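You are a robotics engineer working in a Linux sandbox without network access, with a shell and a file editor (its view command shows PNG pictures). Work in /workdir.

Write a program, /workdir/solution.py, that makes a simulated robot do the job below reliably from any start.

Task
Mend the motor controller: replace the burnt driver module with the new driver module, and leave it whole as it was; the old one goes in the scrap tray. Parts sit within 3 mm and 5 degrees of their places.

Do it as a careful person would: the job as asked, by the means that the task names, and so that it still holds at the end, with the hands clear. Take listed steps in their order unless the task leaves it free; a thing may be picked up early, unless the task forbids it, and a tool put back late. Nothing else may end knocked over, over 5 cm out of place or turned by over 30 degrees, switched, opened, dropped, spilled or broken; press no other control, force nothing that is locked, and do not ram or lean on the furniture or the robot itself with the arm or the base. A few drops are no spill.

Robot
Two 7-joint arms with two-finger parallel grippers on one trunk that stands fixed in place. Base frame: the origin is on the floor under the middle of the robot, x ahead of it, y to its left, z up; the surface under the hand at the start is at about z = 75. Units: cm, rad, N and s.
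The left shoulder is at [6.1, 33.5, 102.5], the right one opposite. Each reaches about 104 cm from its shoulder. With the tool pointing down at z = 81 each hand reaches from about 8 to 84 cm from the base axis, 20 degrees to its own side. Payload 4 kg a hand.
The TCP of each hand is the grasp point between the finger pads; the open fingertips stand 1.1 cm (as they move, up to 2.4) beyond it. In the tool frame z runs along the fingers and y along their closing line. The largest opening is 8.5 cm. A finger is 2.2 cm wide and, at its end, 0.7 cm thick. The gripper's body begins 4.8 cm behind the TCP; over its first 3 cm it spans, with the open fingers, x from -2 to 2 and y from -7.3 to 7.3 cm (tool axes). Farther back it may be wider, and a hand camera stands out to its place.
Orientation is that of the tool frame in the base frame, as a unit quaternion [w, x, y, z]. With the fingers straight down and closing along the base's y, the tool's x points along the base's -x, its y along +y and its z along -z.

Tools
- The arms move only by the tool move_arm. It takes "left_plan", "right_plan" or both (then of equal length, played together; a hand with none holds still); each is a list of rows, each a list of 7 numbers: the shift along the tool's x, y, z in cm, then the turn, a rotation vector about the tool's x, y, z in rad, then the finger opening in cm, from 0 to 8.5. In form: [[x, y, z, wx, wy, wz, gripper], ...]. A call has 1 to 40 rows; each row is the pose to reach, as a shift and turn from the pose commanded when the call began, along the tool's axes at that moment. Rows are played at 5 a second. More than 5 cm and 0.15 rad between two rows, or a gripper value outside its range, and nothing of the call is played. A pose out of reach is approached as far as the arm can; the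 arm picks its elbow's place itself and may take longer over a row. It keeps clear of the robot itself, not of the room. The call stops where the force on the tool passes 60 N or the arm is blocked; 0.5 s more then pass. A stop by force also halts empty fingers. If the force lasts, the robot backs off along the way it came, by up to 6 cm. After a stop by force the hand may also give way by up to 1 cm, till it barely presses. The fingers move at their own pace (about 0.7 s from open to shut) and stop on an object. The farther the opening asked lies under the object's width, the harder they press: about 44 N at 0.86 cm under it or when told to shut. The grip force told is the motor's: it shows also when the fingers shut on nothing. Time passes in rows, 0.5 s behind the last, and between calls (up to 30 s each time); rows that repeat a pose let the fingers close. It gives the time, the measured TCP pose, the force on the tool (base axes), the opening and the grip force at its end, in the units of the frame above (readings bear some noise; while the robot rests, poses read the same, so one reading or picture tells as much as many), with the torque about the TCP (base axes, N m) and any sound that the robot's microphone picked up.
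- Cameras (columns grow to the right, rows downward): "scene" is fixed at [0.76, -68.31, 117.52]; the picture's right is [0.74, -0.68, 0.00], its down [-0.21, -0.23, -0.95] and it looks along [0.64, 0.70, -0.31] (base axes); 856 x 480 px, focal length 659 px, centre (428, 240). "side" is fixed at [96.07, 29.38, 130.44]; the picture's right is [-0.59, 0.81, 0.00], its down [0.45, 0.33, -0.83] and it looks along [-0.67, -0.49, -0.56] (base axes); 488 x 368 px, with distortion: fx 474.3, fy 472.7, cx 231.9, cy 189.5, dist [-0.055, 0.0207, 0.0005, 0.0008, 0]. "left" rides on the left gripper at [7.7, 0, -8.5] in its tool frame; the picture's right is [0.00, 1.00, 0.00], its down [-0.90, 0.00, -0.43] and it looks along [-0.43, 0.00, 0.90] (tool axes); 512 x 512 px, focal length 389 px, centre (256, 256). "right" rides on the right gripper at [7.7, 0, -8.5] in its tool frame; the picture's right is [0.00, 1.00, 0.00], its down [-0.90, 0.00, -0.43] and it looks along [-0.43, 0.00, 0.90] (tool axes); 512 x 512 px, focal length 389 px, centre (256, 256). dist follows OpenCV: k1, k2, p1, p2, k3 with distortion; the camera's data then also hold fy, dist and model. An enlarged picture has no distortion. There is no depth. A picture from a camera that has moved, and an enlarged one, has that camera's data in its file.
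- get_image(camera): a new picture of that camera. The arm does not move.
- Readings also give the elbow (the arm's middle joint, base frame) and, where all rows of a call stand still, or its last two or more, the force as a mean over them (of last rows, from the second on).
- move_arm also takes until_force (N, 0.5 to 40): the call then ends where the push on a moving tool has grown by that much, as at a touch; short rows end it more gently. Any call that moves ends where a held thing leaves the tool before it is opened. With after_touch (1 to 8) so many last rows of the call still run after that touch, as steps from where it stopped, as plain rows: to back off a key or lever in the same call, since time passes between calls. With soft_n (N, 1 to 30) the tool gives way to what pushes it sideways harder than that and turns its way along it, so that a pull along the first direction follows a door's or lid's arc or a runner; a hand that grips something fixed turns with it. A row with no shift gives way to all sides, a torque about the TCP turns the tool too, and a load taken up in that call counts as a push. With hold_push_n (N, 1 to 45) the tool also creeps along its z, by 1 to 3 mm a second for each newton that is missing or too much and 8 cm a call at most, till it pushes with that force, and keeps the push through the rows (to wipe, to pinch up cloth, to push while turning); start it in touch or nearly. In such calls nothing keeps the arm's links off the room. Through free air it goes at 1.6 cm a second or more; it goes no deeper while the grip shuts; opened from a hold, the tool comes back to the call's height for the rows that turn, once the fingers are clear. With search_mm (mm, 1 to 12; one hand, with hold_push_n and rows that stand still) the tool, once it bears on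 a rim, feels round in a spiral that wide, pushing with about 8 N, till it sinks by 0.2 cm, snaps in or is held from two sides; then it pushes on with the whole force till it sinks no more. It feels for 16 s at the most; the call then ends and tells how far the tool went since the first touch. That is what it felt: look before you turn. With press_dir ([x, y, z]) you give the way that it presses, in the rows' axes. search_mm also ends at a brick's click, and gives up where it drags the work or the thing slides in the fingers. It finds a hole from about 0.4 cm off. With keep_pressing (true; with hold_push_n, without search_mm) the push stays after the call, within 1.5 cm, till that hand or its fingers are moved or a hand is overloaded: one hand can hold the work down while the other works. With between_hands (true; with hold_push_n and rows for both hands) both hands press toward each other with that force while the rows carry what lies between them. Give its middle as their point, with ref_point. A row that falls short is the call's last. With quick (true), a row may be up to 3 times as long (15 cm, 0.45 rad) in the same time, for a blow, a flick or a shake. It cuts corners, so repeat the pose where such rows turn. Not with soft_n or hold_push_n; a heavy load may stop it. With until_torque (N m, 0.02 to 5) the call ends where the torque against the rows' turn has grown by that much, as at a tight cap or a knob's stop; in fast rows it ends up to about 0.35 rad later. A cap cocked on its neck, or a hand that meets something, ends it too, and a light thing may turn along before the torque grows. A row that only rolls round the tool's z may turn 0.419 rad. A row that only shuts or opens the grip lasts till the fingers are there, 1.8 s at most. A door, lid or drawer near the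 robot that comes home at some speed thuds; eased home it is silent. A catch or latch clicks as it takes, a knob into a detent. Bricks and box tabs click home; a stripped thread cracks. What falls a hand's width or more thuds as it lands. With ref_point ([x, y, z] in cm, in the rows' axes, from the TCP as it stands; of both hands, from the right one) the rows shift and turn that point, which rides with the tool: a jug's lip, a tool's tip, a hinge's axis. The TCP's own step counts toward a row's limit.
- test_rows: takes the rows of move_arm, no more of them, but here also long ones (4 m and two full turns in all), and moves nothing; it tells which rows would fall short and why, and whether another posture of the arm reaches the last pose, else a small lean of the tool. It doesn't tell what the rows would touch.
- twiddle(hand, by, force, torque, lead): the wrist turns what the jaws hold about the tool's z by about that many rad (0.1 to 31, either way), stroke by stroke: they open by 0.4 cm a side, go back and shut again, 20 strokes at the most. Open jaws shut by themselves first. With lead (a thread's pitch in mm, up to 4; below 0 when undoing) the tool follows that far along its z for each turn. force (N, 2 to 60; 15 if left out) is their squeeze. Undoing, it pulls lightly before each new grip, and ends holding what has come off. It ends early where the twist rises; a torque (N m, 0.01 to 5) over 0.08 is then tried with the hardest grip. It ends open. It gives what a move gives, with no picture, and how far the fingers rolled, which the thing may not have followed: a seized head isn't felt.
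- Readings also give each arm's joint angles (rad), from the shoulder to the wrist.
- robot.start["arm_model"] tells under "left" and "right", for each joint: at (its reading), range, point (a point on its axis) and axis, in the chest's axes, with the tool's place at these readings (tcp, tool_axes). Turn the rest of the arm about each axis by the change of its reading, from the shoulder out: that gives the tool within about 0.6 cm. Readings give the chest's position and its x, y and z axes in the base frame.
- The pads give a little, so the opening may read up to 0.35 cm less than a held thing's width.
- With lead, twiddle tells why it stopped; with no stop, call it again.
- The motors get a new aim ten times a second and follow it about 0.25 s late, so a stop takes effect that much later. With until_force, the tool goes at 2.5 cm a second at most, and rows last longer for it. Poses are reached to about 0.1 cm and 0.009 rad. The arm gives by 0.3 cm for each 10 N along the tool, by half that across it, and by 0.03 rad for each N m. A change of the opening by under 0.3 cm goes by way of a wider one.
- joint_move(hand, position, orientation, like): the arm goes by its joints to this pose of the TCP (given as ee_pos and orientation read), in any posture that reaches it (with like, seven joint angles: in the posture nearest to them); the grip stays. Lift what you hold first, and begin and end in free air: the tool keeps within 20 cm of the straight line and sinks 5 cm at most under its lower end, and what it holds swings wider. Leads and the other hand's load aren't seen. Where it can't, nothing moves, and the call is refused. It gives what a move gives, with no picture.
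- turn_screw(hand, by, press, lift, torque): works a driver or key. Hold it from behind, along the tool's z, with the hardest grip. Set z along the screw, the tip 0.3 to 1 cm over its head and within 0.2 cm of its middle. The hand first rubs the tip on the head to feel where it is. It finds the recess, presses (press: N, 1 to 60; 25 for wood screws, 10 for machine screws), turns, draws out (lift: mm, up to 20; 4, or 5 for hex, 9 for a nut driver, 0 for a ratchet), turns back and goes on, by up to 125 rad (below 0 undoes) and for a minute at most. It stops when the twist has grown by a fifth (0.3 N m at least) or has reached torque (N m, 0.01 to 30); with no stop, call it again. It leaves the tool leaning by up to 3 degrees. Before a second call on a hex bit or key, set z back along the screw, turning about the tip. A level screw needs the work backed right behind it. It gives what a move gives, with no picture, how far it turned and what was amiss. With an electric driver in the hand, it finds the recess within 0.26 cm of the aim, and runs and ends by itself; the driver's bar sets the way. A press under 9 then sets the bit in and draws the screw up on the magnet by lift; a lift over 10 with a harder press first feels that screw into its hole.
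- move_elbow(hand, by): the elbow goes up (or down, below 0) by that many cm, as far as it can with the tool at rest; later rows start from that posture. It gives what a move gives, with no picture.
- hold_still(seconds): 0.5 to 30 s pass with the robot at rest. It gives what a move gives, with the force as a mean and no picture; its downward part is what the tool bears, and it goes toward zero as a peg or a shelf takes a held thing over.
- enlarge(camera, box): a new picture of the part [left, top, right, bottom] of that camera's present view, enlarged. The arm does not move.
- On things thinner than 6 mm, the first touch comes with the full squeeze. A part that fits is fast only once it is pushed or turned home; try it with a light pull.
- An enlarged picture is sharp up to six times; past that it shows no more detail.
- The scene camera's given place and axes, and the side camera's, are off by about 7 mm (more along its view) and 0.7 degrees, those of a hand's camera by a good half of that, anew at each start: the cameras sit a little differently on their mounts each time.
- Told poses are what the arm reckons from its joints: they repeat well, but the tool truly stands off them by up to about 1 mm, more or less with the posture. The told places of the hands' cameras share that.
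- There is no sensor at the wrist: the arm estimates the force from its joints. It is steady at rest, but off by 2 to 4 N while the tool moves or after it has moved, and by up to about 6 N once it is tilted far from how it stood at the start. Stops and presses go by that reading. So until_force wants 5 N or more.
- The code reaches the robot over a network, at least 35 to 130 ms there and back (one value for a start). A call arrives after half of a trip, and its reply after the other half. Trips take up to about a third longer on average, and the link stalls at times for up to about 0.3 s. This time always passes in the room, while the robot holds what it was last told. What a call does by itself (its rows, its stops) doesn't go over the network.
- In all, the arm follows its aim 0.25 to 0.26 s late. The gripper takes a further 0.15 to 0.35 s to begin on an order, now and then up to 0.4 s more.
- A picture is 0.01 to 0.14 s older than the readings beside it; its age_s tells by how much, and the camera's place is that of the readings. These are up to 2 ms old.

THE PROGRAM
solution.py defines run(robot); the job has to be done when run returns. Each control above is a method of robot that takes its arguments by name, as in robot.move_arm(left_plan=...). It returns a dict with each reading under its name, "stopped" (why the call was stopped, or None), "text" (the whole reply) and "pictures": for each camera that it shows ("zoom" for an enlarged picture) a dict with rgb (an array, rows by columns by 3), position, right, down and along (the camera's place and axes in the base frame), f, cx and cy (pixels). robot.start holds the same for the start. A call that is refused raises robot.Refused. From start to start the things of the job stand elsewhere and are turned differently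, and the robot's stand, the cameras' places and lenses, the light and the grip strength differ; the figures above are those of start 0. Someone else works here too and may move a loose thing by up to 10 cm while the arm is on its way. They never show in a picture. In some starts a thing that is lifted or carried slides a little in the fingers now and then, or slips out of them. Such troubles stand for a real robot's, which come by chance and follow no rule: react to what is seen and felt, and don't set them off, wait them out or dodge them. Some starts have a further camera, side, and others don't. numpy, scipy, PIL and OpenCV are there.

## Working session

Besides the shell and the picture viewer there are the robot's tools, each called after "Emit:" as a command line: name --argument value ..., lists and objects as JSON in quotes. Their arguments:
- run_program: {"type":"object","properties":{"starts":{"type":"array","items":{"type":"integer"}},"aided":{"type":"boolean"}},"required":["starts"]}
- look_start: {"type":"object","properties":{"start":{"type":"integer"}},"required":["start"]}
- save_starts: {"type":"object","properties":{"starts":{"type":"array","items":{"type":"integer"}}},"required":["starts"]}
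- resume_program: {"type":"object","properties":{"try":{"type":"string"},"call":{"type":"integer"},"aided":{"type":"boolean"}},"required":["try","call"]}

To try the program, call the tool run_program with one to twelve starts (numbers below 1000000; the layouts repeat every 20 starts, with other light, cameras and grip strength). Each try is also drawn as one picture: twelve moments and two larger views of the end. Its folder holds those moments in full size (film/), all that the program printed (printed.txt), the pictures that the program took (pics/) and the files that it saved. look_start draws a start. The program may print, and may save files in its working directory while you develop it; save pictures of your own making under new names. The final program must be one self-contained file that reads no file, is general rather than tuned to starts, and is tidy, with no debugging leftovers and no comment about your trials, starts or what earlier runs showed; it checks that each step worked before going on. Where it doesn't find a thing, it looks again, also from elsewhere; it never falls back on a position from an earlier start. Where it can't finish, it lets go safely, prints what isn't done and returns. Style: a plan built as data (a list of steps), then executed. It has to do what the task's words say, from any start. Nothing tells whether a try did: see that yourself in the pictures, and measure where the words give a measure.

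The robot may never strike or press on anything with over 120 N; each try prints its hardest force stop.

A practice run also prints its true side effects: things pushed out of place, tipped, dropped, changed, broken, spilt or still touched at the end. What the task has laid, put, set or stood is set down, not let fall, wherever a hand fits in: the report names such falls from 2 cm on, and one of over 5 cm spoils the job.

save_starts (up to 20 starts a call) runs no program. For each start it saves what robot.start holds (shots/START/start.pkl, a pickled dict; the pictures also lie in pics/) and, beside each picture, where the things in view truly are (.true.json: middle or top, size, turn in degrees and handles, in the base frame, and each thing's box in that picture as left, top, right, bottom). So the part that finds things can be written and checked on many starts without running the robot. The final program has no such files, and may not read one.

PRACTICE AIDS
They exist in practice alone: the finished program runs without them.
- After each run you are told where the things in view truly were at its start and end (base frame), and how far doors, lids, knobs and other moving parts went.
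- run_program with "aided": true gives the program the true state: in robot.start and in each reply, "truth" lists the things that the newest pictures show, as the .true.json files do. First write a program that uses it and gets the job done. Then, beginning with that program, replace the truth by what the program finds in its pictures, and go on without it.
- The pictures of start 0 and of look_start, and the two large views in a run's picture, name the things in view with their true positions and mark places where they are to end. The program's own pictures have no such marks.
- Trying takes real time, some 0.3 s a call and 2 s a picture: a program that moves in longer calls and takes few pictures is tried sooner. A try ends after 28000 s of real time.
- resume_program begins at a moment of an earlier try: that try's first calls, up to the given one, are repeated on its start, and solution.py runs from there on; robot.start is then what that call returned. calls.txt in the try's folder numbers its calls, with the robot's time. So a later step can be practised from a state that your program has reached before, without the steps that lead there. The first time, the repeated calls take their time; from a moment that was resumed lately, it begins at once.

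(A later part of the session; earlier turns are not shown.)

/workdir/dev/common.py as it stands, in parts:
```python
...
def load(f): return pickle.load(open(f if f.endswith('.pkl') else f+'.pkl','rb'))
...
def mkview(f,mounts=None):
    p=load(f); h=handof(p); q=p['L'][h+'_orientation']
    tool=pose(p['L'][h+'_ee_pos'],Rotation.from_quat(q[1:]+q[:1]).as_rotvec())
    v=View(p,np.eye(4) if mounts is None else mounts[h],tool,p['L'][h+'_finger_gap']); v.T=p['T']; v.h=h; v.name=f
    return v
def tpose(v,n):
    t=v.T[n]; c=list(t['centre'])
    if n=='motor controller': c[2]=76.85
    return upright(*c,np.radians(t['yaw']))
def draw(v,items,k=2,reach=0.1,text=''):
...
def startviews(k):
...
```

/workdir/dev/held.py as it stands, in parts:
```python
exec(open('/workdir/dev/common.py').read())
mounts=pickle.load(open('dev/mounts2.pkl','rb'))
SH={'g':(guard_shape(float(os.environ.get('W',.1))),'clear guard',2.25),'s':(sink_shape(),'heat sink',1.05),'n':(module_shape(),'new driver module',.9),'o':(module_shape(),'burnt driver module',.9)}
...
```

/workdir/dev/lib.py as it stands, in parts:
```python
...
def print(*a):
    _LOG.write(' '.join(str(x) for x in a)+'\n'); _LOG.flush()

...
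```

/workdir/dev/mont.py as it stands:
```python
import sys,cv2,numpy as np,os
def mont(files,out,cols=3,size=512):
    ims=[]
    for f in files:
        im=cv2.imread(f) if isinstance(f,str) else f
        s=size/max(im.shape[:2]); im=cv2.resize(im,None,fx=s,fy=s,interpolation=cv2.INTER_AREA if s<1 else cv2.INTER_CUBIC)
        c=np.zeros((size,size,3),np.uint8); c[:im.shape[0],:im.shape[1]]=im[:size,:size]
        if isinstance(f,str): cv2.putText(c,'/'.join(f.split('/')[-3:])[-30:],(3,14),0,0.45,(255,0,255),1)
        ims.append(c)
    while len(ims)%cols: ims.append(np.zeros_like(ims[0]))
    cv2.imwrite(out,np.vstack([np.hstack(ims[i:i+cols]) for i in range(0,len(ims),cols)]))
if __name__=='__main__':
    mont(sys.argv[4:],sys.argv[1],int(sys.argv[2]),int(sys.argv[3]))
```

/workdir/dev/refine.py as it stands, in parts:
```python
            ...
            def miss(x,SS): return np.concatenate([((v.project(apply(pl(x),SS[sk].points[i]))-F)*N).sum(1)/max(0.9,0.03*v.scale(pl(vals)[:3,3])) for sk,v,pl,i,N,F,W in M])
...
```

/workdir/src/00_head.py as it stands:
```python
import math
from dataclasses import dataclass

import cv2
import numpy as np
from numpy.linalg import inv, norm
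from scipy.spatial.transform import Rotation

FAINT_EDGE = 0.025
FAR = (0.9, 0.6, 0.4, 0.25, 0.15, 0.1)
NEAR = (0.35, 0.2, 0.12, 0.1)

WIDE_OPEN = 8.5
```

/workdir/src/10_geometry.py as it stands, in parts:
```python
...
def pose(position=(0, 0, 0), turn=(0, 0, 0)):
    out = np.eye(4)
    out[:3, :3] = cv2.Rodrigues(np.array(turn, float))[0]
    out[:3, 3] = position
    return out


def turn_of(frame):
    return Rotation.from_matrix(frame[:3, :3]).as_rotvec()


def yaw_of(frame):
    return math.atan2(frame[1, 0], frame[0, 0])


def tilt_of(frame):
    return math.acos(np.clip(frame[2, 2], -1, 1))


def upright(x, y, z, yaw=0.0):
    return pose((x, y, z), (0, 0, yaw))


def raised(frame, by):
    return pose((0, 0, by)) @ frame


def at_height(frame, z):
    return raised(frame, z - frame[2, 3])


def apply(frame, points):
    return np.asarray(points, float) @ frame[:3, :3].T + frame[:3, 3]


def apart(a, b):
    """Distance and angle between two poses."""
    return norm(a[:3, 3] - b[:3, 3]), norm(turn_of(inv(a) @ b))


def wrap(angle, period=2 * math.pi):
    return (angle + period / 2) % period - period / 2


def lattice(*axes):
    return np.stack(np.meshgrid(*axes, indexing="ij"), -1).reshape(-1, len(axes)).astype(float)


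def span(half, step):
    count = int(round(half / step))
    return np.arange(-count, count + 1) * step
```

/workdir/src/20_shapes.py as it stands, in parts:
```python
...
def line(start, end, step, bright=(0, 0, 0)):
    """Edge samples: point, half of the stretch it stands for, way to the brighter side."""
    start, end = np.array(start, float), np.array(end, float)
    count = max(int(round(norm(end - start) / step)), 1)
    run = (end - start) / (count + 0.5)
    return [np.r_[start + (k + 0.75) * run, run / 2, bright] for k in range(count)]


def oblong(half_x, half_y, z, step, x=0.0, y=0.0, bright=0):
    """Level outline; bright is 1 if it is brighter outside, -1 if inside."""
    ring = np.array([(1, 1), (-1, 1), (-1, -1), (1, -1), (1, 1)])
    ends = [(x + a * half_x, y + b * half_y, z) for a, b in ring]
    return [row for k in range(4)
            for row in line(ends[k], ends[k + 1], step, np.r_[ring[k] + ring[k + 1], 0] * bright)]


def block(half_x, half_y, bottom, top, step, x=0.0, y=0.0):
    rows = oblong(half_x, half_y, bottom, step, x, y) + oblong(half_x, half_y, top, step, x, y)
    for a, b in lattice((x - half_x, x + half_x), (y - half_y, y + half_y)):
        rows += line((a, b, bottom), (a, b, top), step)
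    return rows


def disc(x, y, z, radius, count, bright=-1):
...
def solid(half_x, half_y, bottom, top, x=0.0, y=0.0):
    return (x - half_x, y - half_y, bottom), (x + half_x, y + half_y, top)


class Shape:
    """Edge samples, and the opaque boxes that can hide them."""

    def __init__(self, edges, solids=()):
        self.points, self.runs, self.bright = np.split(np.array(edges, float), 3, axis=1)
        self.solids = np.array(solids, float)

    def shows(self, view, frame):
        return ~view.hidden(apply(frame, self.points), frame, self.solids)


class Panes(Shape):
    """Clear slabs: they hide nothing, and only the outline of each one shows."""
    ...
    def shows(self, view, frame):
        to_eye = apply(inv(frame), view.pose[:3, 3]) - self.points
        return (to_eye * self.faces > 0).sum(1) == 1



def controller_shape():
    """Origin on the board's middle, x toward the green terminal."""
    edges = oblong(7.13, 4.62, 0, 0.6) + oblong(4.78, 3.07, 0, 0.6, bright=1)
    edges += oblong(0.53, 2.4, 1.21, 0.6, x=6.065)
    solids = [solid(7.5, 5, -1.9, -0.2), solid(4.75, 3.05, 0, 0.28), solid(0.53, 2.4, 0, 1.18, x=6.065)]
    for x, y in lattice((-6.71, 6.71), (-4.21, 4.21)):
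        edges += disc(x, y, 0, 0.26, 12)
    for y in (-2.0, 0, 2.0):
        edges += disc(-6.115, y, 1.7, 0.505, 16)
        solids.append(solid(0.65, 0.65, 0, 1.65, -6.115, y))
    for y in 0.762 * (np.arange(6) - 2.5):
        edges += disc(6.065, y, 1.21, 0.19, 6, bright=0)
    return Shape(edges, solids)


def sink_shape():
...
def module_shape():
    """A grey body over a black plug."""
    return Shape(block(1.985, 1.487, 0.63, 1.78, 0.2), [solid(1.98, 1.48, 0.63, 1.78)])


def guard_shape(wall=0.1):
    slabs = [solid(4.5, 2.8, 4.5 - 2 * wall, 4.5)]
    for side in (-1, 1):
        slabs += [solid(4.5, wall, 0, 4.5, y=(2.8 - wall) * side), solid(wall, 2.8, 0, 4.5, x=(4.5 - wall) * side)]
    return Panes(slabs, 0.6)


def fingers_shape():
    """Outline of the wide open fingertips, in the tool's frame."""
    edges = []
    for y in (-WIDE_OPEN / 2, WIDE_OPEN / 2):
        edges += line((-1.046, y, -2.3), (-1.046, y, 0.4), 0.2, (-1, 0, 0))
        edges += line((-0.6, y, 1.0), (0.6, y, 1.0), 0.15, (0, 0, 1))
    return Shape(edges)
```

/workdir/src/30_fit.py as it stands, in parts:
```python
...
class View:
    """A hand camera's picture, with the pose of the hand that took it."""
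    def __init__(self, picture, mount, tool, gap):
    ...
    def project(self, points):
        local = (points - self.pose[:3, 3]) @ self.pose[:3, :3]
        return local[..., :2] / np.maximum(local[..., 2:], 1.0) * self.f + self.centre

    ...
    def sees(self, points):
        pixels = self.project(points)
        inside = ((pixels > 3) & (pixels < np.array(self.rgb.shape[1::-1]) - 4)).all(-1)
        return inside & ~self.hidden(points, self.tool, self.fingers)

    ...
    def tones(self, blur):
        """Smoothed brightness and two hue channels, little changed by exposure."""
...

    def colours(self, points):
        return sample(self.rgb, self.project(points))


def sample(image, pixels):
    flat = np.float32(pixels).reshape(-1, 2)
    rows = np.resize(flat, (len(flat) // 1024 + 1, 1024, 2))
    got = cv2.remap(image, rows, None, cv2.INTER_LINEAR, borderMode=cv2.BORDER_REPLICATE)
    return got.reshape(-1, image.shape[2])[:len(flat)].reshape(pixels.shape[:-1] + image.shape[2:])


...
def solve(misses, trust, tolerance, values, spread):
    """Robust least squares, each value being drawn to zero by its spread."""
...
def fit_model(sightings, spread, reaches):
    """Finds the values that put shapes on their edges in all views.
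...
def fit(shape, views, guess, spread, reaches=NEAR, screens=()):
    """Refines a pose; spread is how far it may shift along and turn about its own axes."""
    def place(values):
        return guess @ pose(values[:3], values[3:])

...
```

View /tmp/a.png

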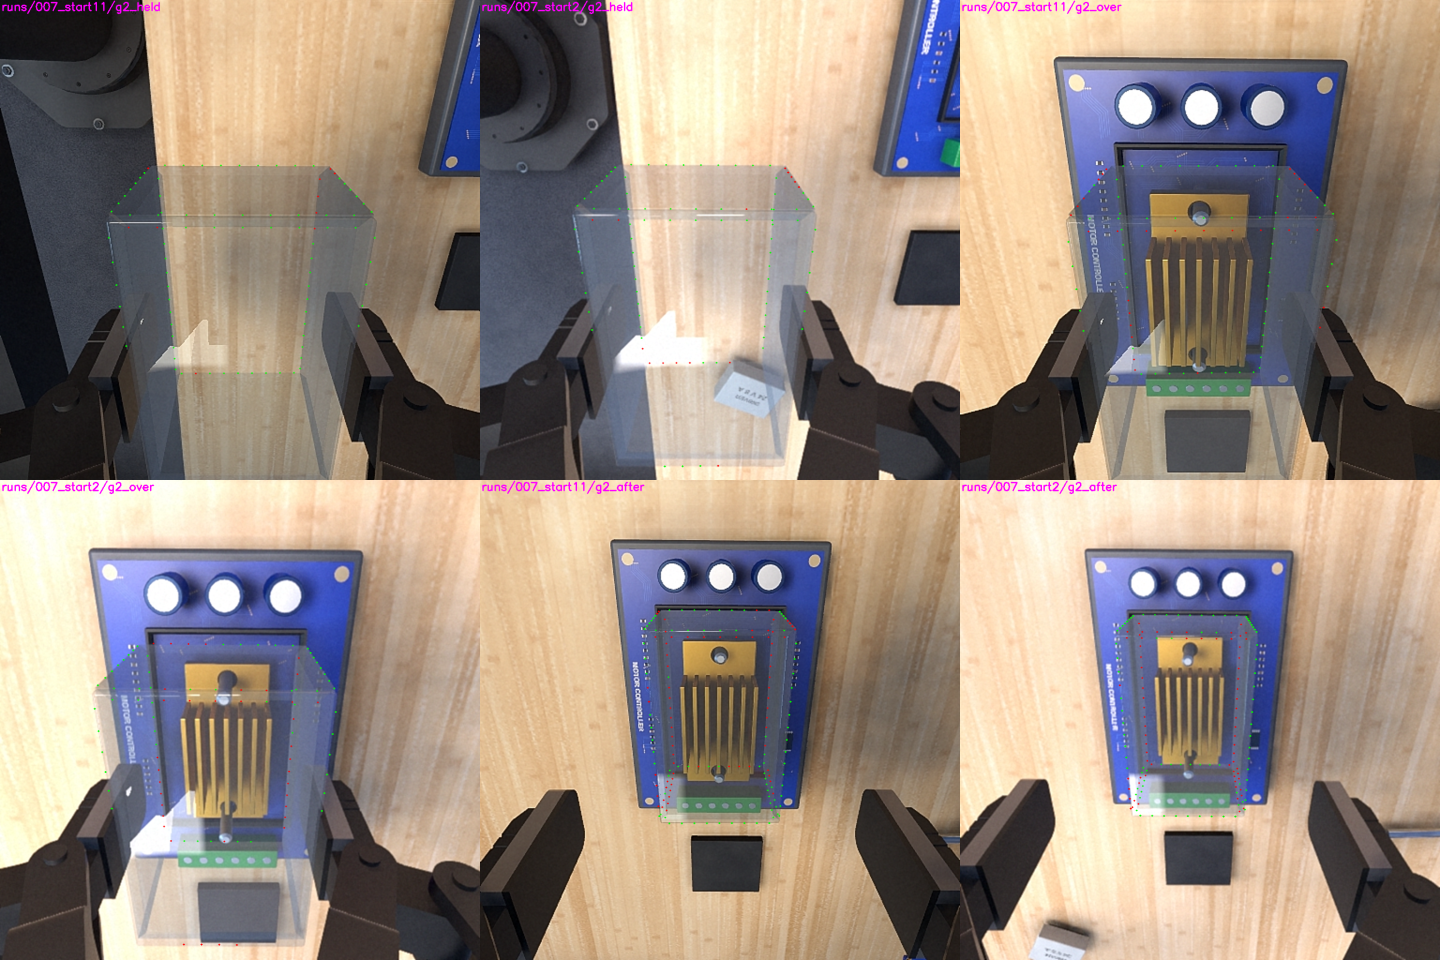

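```bash
cd /workdir; python - <<'EOF'
s=open('src/20_shapes.py').read()
a=s.index('def guard_shape'); b=s.index('def fingers_shape')
s=s[:a]+'''def guard_shape():
    slabs = [solid(4.5, 2.8, 4.25, 4.5)]
    for side in (-1, 1):
        slabs += [solid(4.5, 0.125, 0, 4.5, y=2.675 * side), solid(0.125, 2.8, 0, 4.5, x=4.375 * side)]
    return Panes(slabs, 0.6)


def tray_shape():
    """The straight stretches of its rim."""
    edges = []
    for side in (-1, 1):
        edges += line((-3.6, 4.22 * side, 1.9), (3.6, 4.22 * side, 1.9), 0.4)
        edges += line((4.97 * side, -2.9, 1.9), (4.97 * side, 2.9, 1.9), 0.4)
    return Shape(edges)


'''+s[b:]
s=s.replace('''    def __init__(self, edges, solids=()):
        self.points, self.runs, self.bright = np.split(np.array(edges, float), 3, axis=1)
        self.solids = np.array(solids, float)
''','''    def __init__(self, edges, solids=(), lift=0.0):
        points, self.runs, self.bright = np.split(np.array(edges, float), 3, axis=1)
        self.points = points + (0, 0, lift)
        self.solids = np.reshape(solids, (-1, 2, 3)) + (0, 0, lift)
''')
s=s.replace('''"""Origin on the board's middle, x toward the green terminal."""''','''"""Board, rim, green terminal, corner dots and capacitors; heights are from the board."""''')
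s=s.replace('''6, bright=0)
    return Shape(edges, solids)''','''6, bright=0)
    return Shape(edges, solids, lift=BOARD)''')
s=s.replace('''    return Shape(block(1.985, 1.487, 0.63, 1.78, 0.2), [solid(1.98, 1.48, 0.63, 1.78)])''','''    edges = block(1.985, 1.487, 0.63, 1.78, 0.2) + oblong(1.5, 0.9, 0.6, 0.3, bright=1)
    return Shape(edges, [solid(1.98, 1.48, 0.63, 1.78), solid(1.5, 0.9, 0, 0.6)])''')
open('src/20_shapes.py','w').write(s)

s=open('src/30_fit.py').read()
s=s.replace('''    def colours(self, points):
        return sample(self.rgb, self.project(points))
''','''    @cached_property
    def tints(self):
        """Redness, yellowness and lightness of each pixel, against those of the bench."""
        smooth = cv2.GaussianBlur(self.rgb, (0, 0), 1.2) + 8
        red, green, blue = np.log(smooth).transpose(2, 0, 1)
        light = np.log(smooth.mean(2))
        tints = np.dstack([red - green, green - blue, light])
        return tints - np.median(tints[light >= np.percentile(light, 50)], 0)

    def tinted(self, points, tint):
        low, high = np.transpose(tint)
        tints = sample(self.tints, self.project(points))
        return ((tints > low) & (tints < high)).all(-1)

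    def edge_field(self, point):
        """The way that edges run around each pixel, as a vector of twice their normal's angle."""
        scale = self.scale(point)
        down, across = np.gradient(self.tones(0.05 * scale), axis=(0, 1))
        xx, yy, xy = (across ** 2).sum(2), (down ** 2).sum(2), (across * down).sum(2)
        field = np.dstack([xx - yy, 2 * xy]) / (xx + yy + (0.4 / scale) ** 2)[..., None]
        return cv2.GaussianBlur(np.float32(field), (0, 0), 0.14 * scale)
''')
s+='''def best_fit(shape, views, frames, shifts, spread, screens=(), keep=10):
    """Tries each of the poses at each of the shifts, and refines the likeliest few."""
    fields = [view.edge_field(frames[0][:3, 3]) for view in views]
    ranked = []
    for frame in frames:
        merit = np.zeros(len(shifts))
        for view, field in zip(views, fields):
            points = apply(frame, shape.points)
            shown = np.flatnonzero(shape.shows(view, frame) & view.sees(points))
            shown = shown[::len(shown) // 60 + 1]
            points = points[shown]
            along = view.project(points + shape.runs[shown] @ frame[:3, :3].T) - view.project(points)
            angle = 2 * np.arctan2(along[:, 1], along[:, 0])
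            met = sample(field, view.project(points + shifts[:, None]))
            merit -= (met[..., 0] @ np.cos(angle) + met[..., 1] @ np.sin(angle)) / (len(shown) + 1)
        ranked.append((merit.max(), pose(shifts[merit.argmax()]) @ frame))
    ranked.sort(key=lambda entry: -entry[0])
    fits = [fit(shape, views, frame, spread, FAR[2:], screens) for _, frame in ranked[:keep]]
    return max(fits, key=lambda entry: entry[1])


'''
open('src/30_fit.py','w').write(s)
s=open('src/00_head.py').read()
s=s.replace("from dataclasses import dataclass\n","from dataclasses import dataclass, replace\nfrom functools import cached_property\n")+"BOARD = 1.9\n"
open('src/00_head.py','w').write(s)
EOF
cat > src/25_things.py <<'EOF'
# --------------------------------------------------------------------------
# The things and the plan
# --------------------------------------------------------------------------

@dataclass(frozen=True, eq=False)
class Thing:
    """Its origin is under its middle, with x along its length."""
    name: str
    shape: Shape
    size: tuple
    tint: tuple         # ranges of redness, yellowness and lightness, against the bench
    face: float         # height at which that tint shows
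    sure: float         # share of its edges that a picture has to bear out
    bite: float = 0.0   # height down to which the fingertips reach
    seat: float = 0.0   # height of its seat in the controller
    guide: float = 0.0  # depth of the rim, socket or posts that lead it there
    push: float = 0.0   # force that takes it home, N
    snaps: bool = False

    @property
    def radius(self):
        return math.hypot(*self.size[:2]) / 2

    @property
    def middle(self):
        return np.array([0, 0, self.size[2] / 2])

    @property
    def corners(self):
        return lattice((-0.5, 0.5), (-0.5, 0.5), (0, 1)) * self.size


WOOD = ((-0.09, 0.16), (-0.1, 0.3), (-0.6, 0.5))
BLUE = ((-1.2, -0.03), (-2, -0.38), (-1.8, 0.1))
RED = ((0.4, 3), (-1, 0.2), (-2, 0.1))
GOLD = ((-0.1, 0.5), (0.38, 3), (-2.2, 0.3))
GREY = ((-0.32, 0.03), (-0.36, -0.09), (-0.7, 0.8))
CLEAR = ((-0.3, -0.015), (-0.35, -0.015), (-0.8, 0.3))

CONTROLLER = Thing("motor controller", controller_shape(), (15, 10, 3.6), BLUE, face=BOARD, sure=0.62)
TRAY = Thing("scrap tray", tray_shape(), (10, 8.5, 2), RED, face=1.6, sure=0.5)
GUARD = Thing("clear guard", guard_shape(), (9, 5.6, 4.5), CLEAR, face=4, sure=0.58,
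              bite=1.7, seat=BOARD, guide=0.4, push=14, snaps=True)
SINK = Thing("heat sink", sink_shape(), (7.2, 3.2, 2.1), GOLD, face=1, sure=0.68,
             bite=0.7, seat=BOARD + 1.8, guide=1.3, push=8)
NEW = Thing("new driver module", module_shape(), (4, 3, 1.8), GREY, face=1.7, sure=0.72,
            bite=0.7, seat=BOARD, guide=0.6, push=20, snaps=True)
BURNT = replace(NEW, name="burnt driver module")

BENCH, SCRAP, SEAT = "aside on the bench", "into the scrap tray", "onto its seat"

PLAN = [
    (GUARD, BENCH),
    (SINK, BENCH),
    (BURNT, SCRAP),
    (NEW, SEAT),
    (SINK, SEAT),
    (GUARD, SEAT),
]


EOF
cat > src/40_find.py <<'EOF'
# --------------------------------------------------------------------------
# Finding and recognising things
# --------------------------------------------------------------------------

def patches(thing, view, level, count=4):
    """Upright poses at which the picture shows a patch of the thing's tint and size."""
    cell = 0.25
    ahead = apply(view.pose, (0, 0, 0.5 * (view.pose[2, 3] - level)))
    across = span(34, cell)
    cells = lattice(ahead[0] + across, ahead[1] + across, [level + thing.face])
    mask = np.float32(view.tinted(cells, thing.tint) & view.sees(cells)).reshape(len(across), -1)
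    around = span(thing.radius + 1.5, cell)
    yaws = np.arange(18) * math.pi / 18
    contrasts = []
    for yaw in yaws:
        local = apply(upright(0, 0, 0, -yaw), lattice(around, around, [0]))
        beyond = (abs(local) - np.divide(thing.size, 2))[:, :2].max(1).reshape(len(around), -1)
        inside, ring = beyond <= 0, (beyond > 0) & (beyond < 1)
        contrasts.append(cv2.filter2D(mask, -1, inside / inside.sum() - 0.7 * ring / ring.sum()).ravel())
    contrast, turn = np.max(contrasts, 0), yaws[np.argmax(contrasts, 0)]
    found = []
    while len(found) < count and contrast.max() > 0.25:
        best = contrast.argmax()
        found.append(upright(*cells[best, :2], level, turn[best]))
        contrast[norm(cells - cells[best], axis=1) < thing.radius] = 0
    return found


def fit_flat(thing, views, guess, screens=()):
    """Fits a thing that stands level at the guessed height, roughly at the guessed place."""
    frames = [guess @ upright(0, 0, 0, yaw) for yaw in span(0.3, 0.06)]
    if thing is CONTROLLER:
        frames += [frame @ HALF_TURN for frame in frames]
    shifts = lattice(span(1.6, 0.2), span(1.6, 0.2), [0])
    return best_fit(thing.shape, views, frames, shifts, FLAT, screens, keep=3)


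def fit_tumbled(thing, views, guess, level, screens=()):
    """Fits a thing that may lean, lie on any side or rest on something else."""
    leans = [(x, y, 0) for x, y in lattice(span(0.6, 0.3), span(0.3, 0.3))]
    sides = [(math.pi / 2, 0, 0), (-math.pi / 2, 0, 0), (0, math.pi / 2, 0), (0, -math.pi / 2, 0), (math.pi, 0, 0)]
    x, y, _ = apply(guess, thing.middle)
    frames = []
    for turn in leans + sides:
        lying = pose(turn=turn) @ pose(-thing.middle)
        height = level - apply(lying, thing.corners)[:, 2].min()
        frames += [upright(x, y, height, yaw) @ lying for yaw in np.arange(0, math.pi, 0.45 / thing.radius)]
    shifts = lattice(span(1.8, 0.3), span(1.8, 0.3), np.arange(-0.4, 3.5, 0.5))
    return best_fit(thing.shape, views, frames, shifts, FREE, screens, keep=24)


def fit_held(part, view, guess):
    """Fits a part in the fingers: where it was, unless the picture shows that it slid."""
    kept, score = fit(part.shape, [view], guess, GRIPPED)
    pivot = guess @ pose(part.middle)
    frames = [pivot @ pose(turn=(0, pitch, 0)) @ pose(-part.middle) for pitch in span(0.5, 0.05)]
    shifts = lattice(span(1.2, 0.15), [0], span(1.8, 0.15)) @ guess[:3, :3].T
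    slid, other = best_fit(part.shape, [view], frames, shifts, SLIDING, keep=5)
    return (slid, other) if other > score + 0.1 else (kept, score)


def top_face(view, frame):
    """Points on a module's top, in its own frame, and their colours."""
    points = lattice(span(1.7, 0.04), span(1.2, 0.04), [NEW.size[2]])
    return points, sample(view.rgb, view.project(apply(frame, points))) + 8


def burn_mark(view, frame):
    """Share of a module's top that is dark brown."""
    _, colours = top_face(view, frame)
    warmth, light = np.log(colours[:, 0] / colours[:, 2]), colours.mean(1)
    return np.mean((warmth > np.median(warmth) + 0.2) & (light < 0.85 * np.median(light)))


def long_line_side(view, frame):
    """Above zero if the longer line of a module's print lies toward its +y."""
    points, colours = top_face(view, frame)
    light = colours.mean(1)
    ink = np.maximum(np.median(light) - light, 0) * (abs(points[:, :2]) < (1.3, 0.8)).all(1)
    ink = np.maximum(ink - 0.3 * ink.max(), 0) + 1e-9
    upper, lower = (np.average(points[half, 0] ** 2, weights=ink[half])
                    for half in (points[:, 1] > 0, points[:, 1] < 0))
    return upper - lower


EOF
cat >> src/10_geometry.py <<'EOF'
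HALF_TURN = upright(0, 0, 0, math.pi)


EOF
cat >> src/00_head.py <<'EOF'
FLAT = (1, 1, 0.02, 0.003, 0.003, 0.2)
FREE = (1, 1, 1, 0.3, 0.3, 0.3)
GRIPPED = (0.3, 0.1, 0.01, 0.003, 0.003, 0.02)
SLIDING = (0.5, 0.1, 0.5, 0.003, 0.2, 0.02)
EOF
cat > dev/tfind.py <<'EOF'
exec(open('/workdir/dev/common.py').read())
mounts=pickle.load(open('dev/mounts2.pkl','rb'))
V=[v for k in range(0,40) for v in startviews(k)]
for d in mounts:
    for t in('left_survey','right_survey','n_pre0','s2_pre0','g2_pre0'):
        try: V.append(mkview(f'{d}/{t}',mounts[d]))
        except FileNotFoundError: pass
for th in [eval(a) for a in sys.argv[1:]]:
    good=[];bad=[];miss=[];t0=time.time();n=0;rank=[]
    for v in V:
        if th.name not in v.T: continue
        T=at_height(tpose(v,th.name),75)
        if th is TRAY: T=T@upright(0,0,0,np.pi/2)
        vis=v.sees(apply(T,th.corners)).all() and not(th in(SINK,GUARD) and v.T[th.name]['centre'][2]>78)
        if not vis and 'survey' not in v.name: continue
        n+=1; hit=False
        for k,c in enumerate(patches(th,v,75)):
            P,s=fit_flat(th,[v],c); d=norm(P[:2,3]-T[:2,3]); a=abs(wrap(yaw_of(P)-yaw_of(T),np.pi*(2 if th is CONTROLLER else 1)))
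            if d<1.5 and a<.15: 
                if vis and not hit: good.append((round(s,2),v.name[-22:])); rank.append(k)
                hit=True
            else: bad.append((round(s,2),round(d,1),v.name[-22:]))
        if vis and not hit: miss.append(v.name[-22:])
    print(th.name,'n',len(good),'t',round((time.time()-t0)/n,2),'ranks',np.bincount(rank),'median',np.median([g[0] for g in good]),'\n low',sorted(good)[:6],'\n false',len(bad),[(a,float(b),c) for a,b,c in sorted(bad)[::-1][:6]],'\n miss',miss)
EOF
(python dev/tfind.py CONTROLLER TRAY SINK > /tmp/o1 2>&1 &  python dev/tfind.py NEW GUARD >/tmp/o2 2>&1; wait); cat /tmp/o1 /tmp/o2
```

```text
motor controller n 33 t 0.33 ranks [33] median 0.86 
 low [(0.67, 'shot33right'), (0.68, 'shot39left'), (0.72, '007_start9/left_survey'), (0.75, 'shot13right'), (0.77, 'shot36right'), (0.79, '07_start12/left_survey')] 
 false 15 [(0.48, 37.0, 'shot38right'), (0.48, 32.7, 'shot38right'), (0.4, 33.5, 'shot10right'), (0.38, 31.7, 'shot36right'), (0.37, 33.8, 'shot27right'), (0.37, 33.4, 'shot13right')] 
 miss []
scrap tray n 47 t 0.25 ranks [47] median 0.96 
 low [(0.61, 'shot8left'), (0.67, 'shot33left'), (0.7, 'shot22left'), (0.7, 'shot39left'), (0.71, '007_start2/left_survey'), (0.71, 'shot28left')] 
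 false 0 [] 
 miss []
heat sink n 11 t 0.43 ranks [11] median 0.95 
 low [(0.92, 'ns/007_start13/s2_pre0'), (0.93, 'ns/007_start10/s2_pre0'), (0.94, 'uns/007_start2/s2_pre0'), (0.94, 'uns/007_start4/s2_pre0'), (0.95, 'ns/007_start11/s2_pre0'), (0.95, 'ns/007_start12/s2_pre0')] 
 false 74 [(0.8, 35.7, '06_start6/right_survey'), (0.69, 34.2, '7_start11/right_survey'), (0.68, 39.7, '007_start9/left_survey'), (0.66, 39.7, '007_start5/left_survey'), (0.64, 38.3, '007_start9/left_survey'), (0.64, 38.0, '007_start8/left_survey')] 
 miss []
new driver module n 62 t 0.43 ranks [61  1] median 0.895 
 low [(0.44, 'shot29right'), (0.49, '007_start9/left_survey'), (0.51, 'shot9right'), (0.54, 'runs/007_start9/n_pre0'), (0.55, '006_start6/left_survey'), (0.56, 'runs/006_start6/n_pre0')] 
 false 78 [(0.8, 16.7, '007_start4/left_survey'), (0.79, 18.6, 'runs/007_start5/n_pre0'), (0.76, 19.9, '006_start6/left_survey'), (0.71, 29.4, 'shot36right'), (0.71, 1.5, 'shot23right'), (0.71, 0.6, '07_start10/left_survey')] 
 miss []
clear guard n 10 t 0.55 ranks [10] median 0.785 
 low [(0.76, 'ns/007_start13/g2_pre0'), (0.77, 'ns/007_start11/g2_pre0'), (0.77, 'uns/007_start4/g2_pre0'), (0.77, 'uns/007_start5/g2_pre0'), (0.78, 'uns/007_start8/g2_pre0'), (0.79, 'ns/007_start12/g2_pre0')] 
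 false 119 [(0.51, 4.5, 'ns/007_start11/g2_pre0'), (0.49, 13.6, '007_start9/left_survey'), (0.48, 33.1, '7_start11/right_survey'), (0.44, 7.6, '7_start12/right_survey'), (0.43, 13.6, '006_start1/left_survey'), (0.43, 3.8, 'uns/006_start6/g2_pre0')] 
 miss ['uns/007_start2/g2_pre0']
```

```bash
cd /workdir; cat > /tmp/t.py <<'EOF'
exec(open('/workdir/dev/common.py').read())
mounts=pickle.load(open('dev/mounts2.pkl','rb'))
ims=[]
for d,t,th in(('007_start4','left_survey',NEW),('007_start5','n_pre0',NEW),('006_start6','left_survey',NEW),('007_start10','left_survey',NEW),('007_start2','g2_pre0',GUARD),('006_start6','right_survey',SINK)):
    v=mkview(f'runs/{d}/{t}',mounts['runs/'+d]); r=[fit_flat(th,[v],c) for c in patches(th,v,75)]
    ims.append(draw(v,[(th.shape,P) for P,s in r],text=' '.join('%.2f'%s for P,s in r)))
mont(ims,'/tmp/a.png',3,480)
EOF
python /tmp/t.py
```

```text
(no output)
```

View /tmp/a.png

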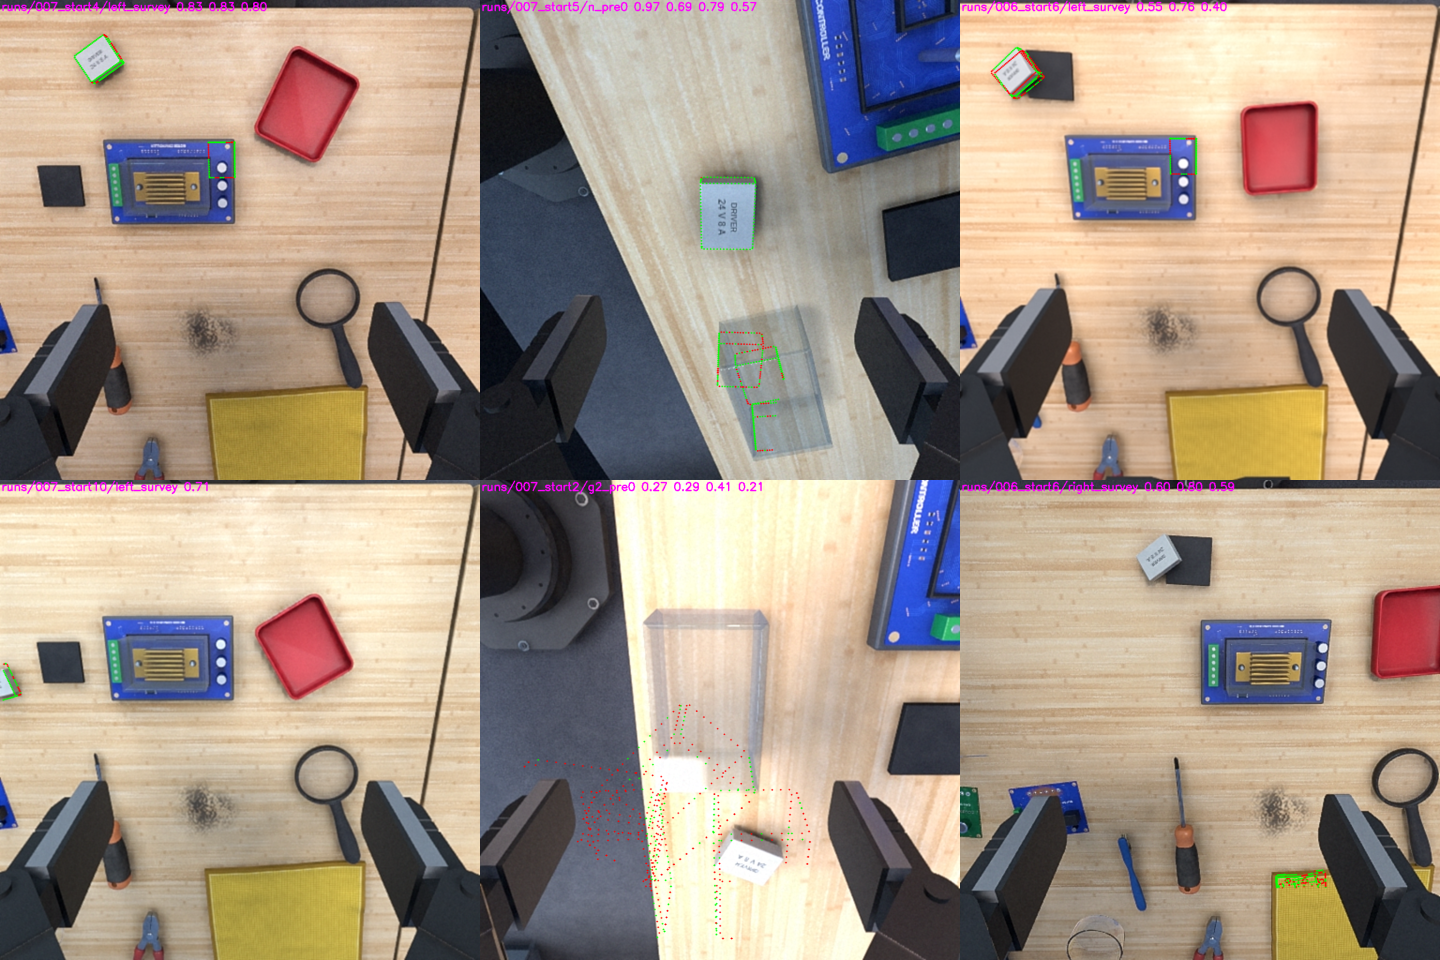

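```bash
cd /workdir; python - <<'EOF'
s=open('src/40_find.py').read()
s=s.replace('''def fit_tumbled(''','''def stands_out(thing, view, frame):
    """How much more of its tint shows on a thing than around it."""
    face = lattice(span(0.38, 0.095), span(0.38, 0.095), [1]) * (*thing.size[:2], thing.face)
    ring = np.array(disc(*apply(frame, thing.middle), thing.radius + 0.7, 24))[:, :3]
    return view.tinted(apply(frame, face), thing.tint).mean() - 1.5 * view.tinted(ring, thing.tint).mean()


def candidates(thing, view, level, last=None):
    """Likely poses of a thing in a picture, the best first; last is where it was seen before."""
    fits = [fit_flat(thing, [view], patch) for patch in patches(thing, view, level)]
    if last is not None and thing.bite:
        shifts = lattice(span(4, 0.25), span(4, 0.25), [0])
        for x, y in lattice(span(8, 8), span(8, 8)) + last[:2, 3]:
            frames = [upright(x, y, level, yaw) for yaw in np.arange(0, math.pi, 0.4 / thing.radius)]
            fits.append(best_fit(thing.shape, [view], frames, shifts, FLAT, keep=2))
    rated = [(score + 0.5 * stands_out(thing, view, frame), frame) for frame, score in fits
             if view.sees(apply(frame, thing.corners)).mean() > 0.6]
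    found = []
    for merit, frame in sorted(rated, key=lambda entry: -entry[0]):
        if merit > thing.sure and all(apart(frame, other)[0] > 2 for other in found):
            found.append(frame)
    return found


def fit_tumbled(''')
open('src/40_find.py','w').write(s)
s=open('src/25_things.py').read()
s=s.replace("CLEAR = ((-0.3, -0.015), (-0.35, -0.015), (-0.8, 0.3))","CLEAR = ((-0.3, 0.05), (-0.35, -0.015), (-0.8, -0.02))")
open('src/25_things.py','w').write(s)
s=open('dev/tfind.py').read()
s=s.replace("for k,c in enumerate(patches(th,v,75)):\n            P,s=fit_flat(th,[v],c);","for k,c in enumerate(candidates(th,v,75,T@pose((3,5,0)) if th is GUARD else None)):\n            P,s=fit(th.shape,[v],c,FLAT); s+=.5*float(stands_out(th,v,P));")
open('dev/tfind.py','w').write(s)
EOF
cat > src/50_arm.py <<'EOF'
# --------------------------------------------------------------------------
# One arm, with its gripper and camera
# --------------------------------------------------------------------------

class Trouble(Exception):
    """Something did not work this time."""


def pointing_down(position, yaw, lean=0.0):
    """A tool pose; at yaw 0 the camera is on the robot's side, and lean lowers it."""
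    return upright(*position, yaw) @ pose(turn=(0, math.pi - lean, 0))


class Arm:
    def __init__(self, robot, name):
        self.robot, self.name = robot, name
        model = robot.start["arm_model"][name]
        self.shoulder = np.add(robot.start["chest position"], model["point"][1])
        self.side = np.sign(self.shoulder[1])
        self.wrist_sense = -np.sign(np.dot(model["axis"][6], model["tool_axes"][2]))
        self.mount, self.calibrated = np.eye(4), False
        self.opening = WIDE_OPEN
        self.sounds = []
        self.note(robot.start)

    def note(self, reply):
        w, x, y, z = reply[f"{self.name}_orientation"]
        self.pose = pose(reply[f"{self.name}_ee_pos"], Rotation.from_quat([x, y, z, w]).as_rotvec())
        self.gap = reply[f"{self.name}_finger_gap"]
        self.wrist = reply[f"{self.name}_joint angles"][6]
        self.sounds += [text for text in reply["text"].splitlines() if "heard" in text]

    def heard(self, sound):
        return any(sound in text for text in self.sounds)

    def stretch(self, tool):
        """Distance from the shoulder to the wrist at a tool pose."""
        return norm(apply(tool, (0, 0, -WRIST_TO_TCP)) - self.shoulder)

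    def wrist_at(self, tool):
        """About how the last joint would stand at a tool pose."""
        return wrap(self.wrist + self.wrist_sense * yaw_of(tool @ inv(self.pose)))

    def within_reach(self, tool):
        """The pose, drawn toward the shoulder as far as need be."""
        inward = np.r_[self.shoulder[:2] - tool[:2, 3], 0]
        while self.stretch(tool) > REACH:
            tool = pose(0.3 * inward / norm(inward)) @ tool
        return tool

    def play(self, frames, **limits):
        """Goes through poses given from the present one; tells whether the call was stopped."""
        rows = [np.r_[frame[:3, 3], turn_of(frame), self.opening].tolist() for frame in frames]
        reply = self.robot.move_arm(**{f"{self.name}_plan": rows}, **limits)
        self.note(reply)
        return bool(reply["stopped"])

    def go(self, target, step, swing=0.0, **limits):
        """Goes straight to a pose, swinging so far about the vertical; tells whether it got there."""
        start, shift = self.pose, target[:3, 3] - self.pose[:3, 3]
        tilt = turn_of(inv(start) @ upright(0, 0, 0, -swing) @ target)
        count = math.ceil(max(norm(shift) / step, (abs(swing) + norm(tilt)) / 0.13, 1))
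        path = [upright(*(start[:3, 3] + share * shift), share * swing) @ pose(-start[:3, 3])
                @ start @ pose(turn=share * tilt) for share in np.r_[1:count + 1, count] / count]
        for leg in np.array_split(path, math.ceil(max(len(path) / 40, (abs(swing) + norm(tilt)) / 2.6))):
            if self.play(inv(start) @ leg, **limits):
                return False
            start = leg[-1]
        distance, angle = apart(self.pose, target)
        return distance < 0.7 and angle < 0.06

    def settle(self, target):
        """Works off the last millimetres to a pose."""
        for _ in range(3):
            distance, angle = apart(self.pose, target)
            if distance < 0.03 and angle < 0.003:
                return
            self.go(target, 0.3)

    def travel(self, target, floor, step):
        """Rises to at least the floor's height, crosses over, and stays there above the target."""
        if self.pose[2, 3] < floor - 0.3:
            self.go(at_height(self.pose, floor), step)
        target = at_height(target, max(target[2, 3], floor))
        distance, angle = apart(self.pose, target)
        if distance < 0.3 and angle < 0.03:
            return
        swing = self.wrist_sense * (self.wrist_at(target) - self.wrist)
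        if self.pose[2, 3] < floor - 1 or not self.go(target, step, swing):
            raise Trouble(f"the {self.name} hand was stopped on its way")

    def grip(self, opening):
        self.opening = min(opening, WIDE_OPEN)
        self.play([np.eye(4)] * 3)

    def look(self):
        picture = self.robot.get_image(camera=self.name)["pictures"][self.name]
        return View(picture, self.mount, self.pose, self.gap)

    def look_closely(self, point, radius):
        """The whole picture and, if the point shows in it, an enlargement around that."""
        view = self.look()
        middle, half = view.project(point), radius * view.scale(point)
        box = np.clip([middle - half, middle + half], 0, view.rgb.shape[1::-1]).astype(int)
        if (box[1] - box[0]).min() < half or half > 0.4 * len(view.rgb):
            return [view]
        picture = self.robot.enlarge(camera=self.name, box=box.ravel().tolist())["pictures"]["zoom"]
        return [view, View(picture, self.mount, self.pose, self.gap)]


def camera_mount(views, guess):
    """How the camera sits off its told place, from views of the controller and of the open fingers."""
    sightings = [(view, *fit_flat(CONTROLLER, [view], guess)) for view in views]
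    sightings = [(view, frame) for view, frame, score in sightings if score > 0.45]
    if len(sightings) < 3:
        raise Trouble("the motor controller doesn't show where it was")

    def as_told(view, values):
        return view.pose @ inv(pose(values[:3], values[3:6])) @ inv(view.pose)

    def controller(view, values):
        return as_told(view, values) @ sightings[0][1] @ upright(*values[6:])

    def misses(values):
        return np.ravel([view.project(apply(controller(view, values), CONTROLLER.corners))
                         - view.project(apply(frame, CONTROLLER.corners)) for view, frame in sightings])

    spread = np.array([0.6, 0.6, 0.8, 0.012, 0.012, 0.012, 3, 3, 1, 0.1])
    rough = solve(misses, 1.0, 10.0, np.zeros(len(spread)), spread)
    edges = []
    for view, _ in sightings:
        bare = copy(view)
        bare.fingers = ()
        edges += [(CONTROLLER.shape, view, lambda more, view=view: controller(view, rough + more), ()),
                  (fingers_shape(), bare, lambda more, view=view: as_told(view, rough + more) @ view.tool, ())]
    more, score = fit_model(edges, spread, FAR[2:] + NEAR[1:])
    if score < CONTROLLER.sure:
        raise Trouble("the views of the motor controller don't agree")
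    values = rough + more
    return pose(values[:3], values[3:6]), sightings[0][1] @ upright(*values[6:])


EOF
cat >> src/00_head.py <<'EOF'
WRIST_TO_TCP = 31.0
REACH = 72.0
EOF
(python dev/tfind.py  SINK NEW > /tmp/o1 2>&1 &  python dev/tfind.py GUARD TRAY CONTROLLER >/tmp/o2 2>&1; wait); cat /tmp/o1 /tmp/o2
cat > /tmp/t.py <<'EOF'
exec(open('/workdir/dev/common.py').read())
mounts=pickle.load(open('dev/mounts2.pkl','rb')); R=[]; t0=time.time()
for d in mounts:
    for h in('left','right'):
        V=[mkview(f'{d}/{h}_cal{k}') for k in range(4)]; T=at_height(tpose(V[0],'motor controller'),75)
        m,C=camera_mount(V,T@upright(.5,-.5,0,.03)); E=inv(T)@C; R.append(np.r_[E[:3,3],turn_of(E),apart(m,mounts[d][h])]); mounts[d][h]=m
print(np.array(R).T,(time.time()-t0)/22); pickle.dump(mounts,open('dev/mounts2.pkl','wb'))
for d in mounts:
  for tag,th in(('n',NEW),('o',BURNT)):
    V=[mkview(f,mounts[d]) for f in sorted(glob.glob(f'{d}/{tag}_pre*0.pkl'))]
    if not V: continue
    T=raised(tpose(V[0],th.name),-.9); P,s=fit_flat(th,V,T); t0=time.time()
    if s<.72: Q,s2=fit_tumbled(th,V,T,75); print('  tumbled',round(s2,2),np.degrees(tilt_of(Q)).round(1),V[0].T[th.name]['tilt'],apply(Q,th.middle)-V[0].T[th.name]['centre'],round(time.time()-t0,1)); P=Q
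    print(d[5:],tag,round(s,2),'burn',[round(float(burn_mark(v,P)),2) for v in V],'side',[round(float(long_line_side(v,P)),2) for v in V],'out',round(stands_out(th,V[0],P),2))
EOF
python /tmp/t.py
```

```text
heat sink n 11 t 0.42 ranks [11] median 1.44 
 low [(1.42, 'ns/007_start10/s2_pre0'), (1.43, 'ns/007_start11/s2_pre0'), (1.43, 'ns/007_start13/s2_pre0'), (1.44, 'uns/006_start1/s2_pre0'), (1.44, 'uns/007_start2/s2_pre0'), (1.44, 'uns/007_start8/s2_pre0')] 
 false 4 [(0.76, 39.9, '006_start1/left_survey'), (0.76, 39.7, '007_start9/left_survey'), (0.71, 2.1, 'uns/007_start5/s2_pre0'), (0.69, 2.0, 'uns/006_start6/s2_pre0')] 
 miss []
new driver module n 61 t 0.39 ranks [61] median 1.38 
 low [(0.94, 'shot29right'), (1.0, 'shot9right'), (1.04, 'shot26right'), (1.05, 'runs/007_start9/n_pre0'), (1.06, '006_start6/left_survey'), (1.06, 'runs/006_start6/n_pre0')] 
 false 13 [(1.06, 0.4, '007_start9/left_survey'), (0.91, 0.4, '007_start8/left_survey'), (0.83, 41.0, 'shot11right'), (0.82, 39.4, 'shot31right'), (0.81, 18.8, 'shot14right'), (0.79, 11.6, 'uns/007_start13/n_pre0')] 
 miss ['007_start9/left_survey']
clear guard n 11 t 2.14 ranks [11] median 1.06 
 low [(0.93, 'ns/007_start11/g2_pre0'), (0.96, 'uns/007_start4/g2_pre0'), (0.98, 'ns/007_start13/g2_pre0'), (1.04, 'uns/007_start8/g2_pre0'), (1.05, 'uns/007_start9/g2_pre0'), (1.06, 'uns/007_start5/g2_pre0')] 
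 false 26 [(0.74, 4.8, '006_start1/left_survey'), (0.73, 23.1, '007_start8/left_survey'), (0.67, 2.3, 'uns/007_start2/g2_pre0'), (0.65, 3.6, '006_start6/left_survey'), (0.64, 3.6, '07_start13/left_survey'), (0.63, 26.2, '006_start6/left_survey')] 
 miss []
scrap tray n 47 t 0.2 ranks [47] median 1.46 
 low [(1.12, 'shot8left'), (1.17, 'shot0left'), (1.18, 'shot39left'), (1.2, 'shot22left'), (1.21, '007_start2/left_survey'), (1.22, '007_start5/left_survey')] 
 false 0 [] 
 miss []
motor controller n 33 t 0.28 ranks [33] median 1.14 
 low [(0.95, 'shot33right'), (0.98, 'shot39left'), (0.99, '007_start9/left_survey'), (1.05, 'shot13right'), (1.06, '07_start12/left_survey'), (1.06, 'shot36right')] 
 false 0 [] 
 miss []Traceback (most recent call last):
  File "/tmp/t.py", line 6, in <module>
    m,C=camera_mount(V,T@upright(.5,-.5,0,.03)); E=inv(T)@C; R.append(np.r_[E[:3,3],turn_of(E),apart(m,mounts[d][h])]); mounts[d][h]=m
        ~~~~~~~~~~~~^^^^^^^^^^^^^^^^^^^^^^^^^^^
  File "/workdir/src/50_arm.py", line 132, in camera_mount
    bare = copy(view)
           ^^^^
NameError: name 'copy' is not defined. Did you forget to import 'copy'?
```

```bash
cd /workdir; sed -i 's/^from dataclasses/from copy import copy\nfrom dataclasses/' src/00_head.py; python /tmp/t.py
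```

```text
Traceback (most recent call last):
  File "/tmp/t.py", line 6, in <module>
    m,C=camera_mount(V,T@upright(.5,-.5,0,.03)); E=inv(T)@C; R.append(np.r_[E[:3,3],turn_of(E),apart(m,mounts[d][h])]); mounts[d][h]=m
        ~~~~~~~~~~~~^^^^^^^^^^^^^^^^^^^^^^^^^^^
  File "/workdir/src/50_arm.py", line 116, in camera_mount
    raise Trouble("the motor controller doesn't show where it was")
Trouble: the motor controller doesn't show where it was
```

```bash
cd /workdir; python - <<'EOF'
s=open('src/40_find.py').read()
a=s.index('def fit_flat'); b=s.index('def stands_out')
s=s[:a]+'''def fit_flat(thing, views, guess, screens=()):
    """Fits a thing that stands level, roughly at the guessed place."""
    frames = [guess @ upright(0, 0, 0, yaw) for yaw in span(0.3, 0.06)]
    heights, spread = [0], FLAT
    if thing is CONTROLLER:
        frames += [frame @ HALF_TURN for frame in frames]
        heights, spread = span(1.5, 0.5), LEVEL
    shifts = lattice(span(1.8, 0.2), span(1.8, 0.2), heights)
    return best_fit(thing.shape, views, frames, shifts, spread, screens, keep=3)


'''+s[b:]
open('src/40_find.py','w').write(s)
EOF
echo "LEVEL = (1, 1, 1, 0.005, 0.005, 0.2)" >> src/00_head.py; python /tmp/t.py
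```

```text
[[ 0.026 -0.    -0.009 -0.043  0.068 -0.067  0.087  0.176  0.046 -0.001  0.063  0.045  0.144  0.085  0.041  0.029 -0.019  0.067 -0.001 -0.063  0.054 -0.009]
 [-0.015 -0.059  0.027  0.004  0.03   0.029  0.028  0.012 -0.044 -0.021 -0.005  0.008  0.035  0.003 -0.071 -0.134  0.028  0.007  0.04   0.033  0.011 -0.013]
 [ 0.009 -0.019  0.056  0.008  0.056  0.003  0.027 -0.058 -0.004  0.02   0.074 -0.005  0.003 -0.013  0.018 -0.055  0.034  0.037 -0.087  0.05   0.016 -0.012]
 [-0.003 -0.005  0.001  0.005  0.002 -0.     0.001  0.003  0.003  0.007  0.001  0.006  0.01  -0.002  0.001 -0.002  0.005  0.001 -0.004 -0.     0.003 -0.003]
 [-0.001  0.002  0.005 -0.003  0.002  0.002 -0.005 -0.008 -0.002  0.001 -0.004 -0.005 -0.001  0.002 -0.002 -0.006  0.     0.002  0.004 -0.001  0.002 -0.006]
 [-0.003  0.002 -0.003 -0.002  0.005 -0.009  0.003  0.002 -0.023 -0.002  0.005 -0.001 -0.001 -0.014 -0.011  0.003  0.001 -0.002  0.003 -0.01  -0.008  0.001]
 [ 0.029  0.026  0.081  0.016  0.016  0.025  0.027  0.012  0.031  0.027  0.046  0.016  0.046  0.039  0.033  0.015  0.772  0.024  0.008  0.016  0.017  0.013]
 [ 0.001  0.002  0.008  0.001  0.002  0.002  0.001  0.001  0.002  0.001  0.003  0.001  0.003  0.002  0.002  0.001  0.01   0.001  0.     0.001  0.001  0.001]] 1.0080258087678389
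007_start10 n 0.91 burn [0.0, 0.0] side [-0.18, -0.17] out 1.0
007_start10 o 0.89 burn [0.32, 0.29] side [0.09, 0.06] out 0.65
007_start11 n 0.95 burn [0.0, 0.0] side [-0.2, -0.15] out 1.0
007_start11 o 0.84 burn [0.33, 0.32] side [0.1, 0.05] out 0.64
007_start12 n 0.86 burn [0.0, 0.0] side [-0.18, -0.17] out 1.0
007_start12 o 0.91 burn [0.31, 0.31] side [0.11, 0.07] out 0.67
007_start13 n 0.93 burn [0.0, 0.0] side [-0.15, -0.16] out 1.0
007_start13 o 0.92 burn [0.32, 0.32] side [0.09, 0.05] out 0.65
007_start2 n 0.87 burn [0.0, 0.0] side [-0.18, -0.18] out 1.0
007_start2 o 0.87 burn [0.33, 0.33] side [0.1, 0.05] out 0.68
007_start4 n 0.93 burn [0.0, 0.0] side [-0.17, -0.17] out 1.0
007_start4 o 0.93 burn [0.32, 0.32] side [0.1, 0.05] out 0.65
007_start5 n 0.97 burn [0.0, 0.0] side [-0.18, -0.16] out 1.0
007_start5 o 0.78 burn [0.3, 0.32] side [0.1, 0.05] out 0.65
007_start8 n 0.96 burn [0.0, 0.0] side [-0.18, -0.17] out 1.0
007_start8 o 0.92 burn [0.32, 0.32] side [0.07, 0.04] out 0.65
  tumbled 0.97 33.1 34 [ 0.003 -0.119 -0.117] 3.3
007_start9 n 0.54 burn [0.0, 0.0] side [-0.18, -0.17] out 1.0
007_start9 o 0.92 burn [0.32, 0.32] side [0.08, 0.05] out 0.64
006_start1 n 0.98 burn [0.0] side [-0.18] out 1.0
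006_start1 o 0.85 burn [0.32] side [0.09] out 0.65
  tumbled 0.93 16.8 17 [ 0.046 -0.023 -0.093] 1.6
006_start6 n 0.55 burn [0.0] side [0.2] out 1.0
006_start6 o 0.91 burn [0.33] side [0.11] out 0.65
```

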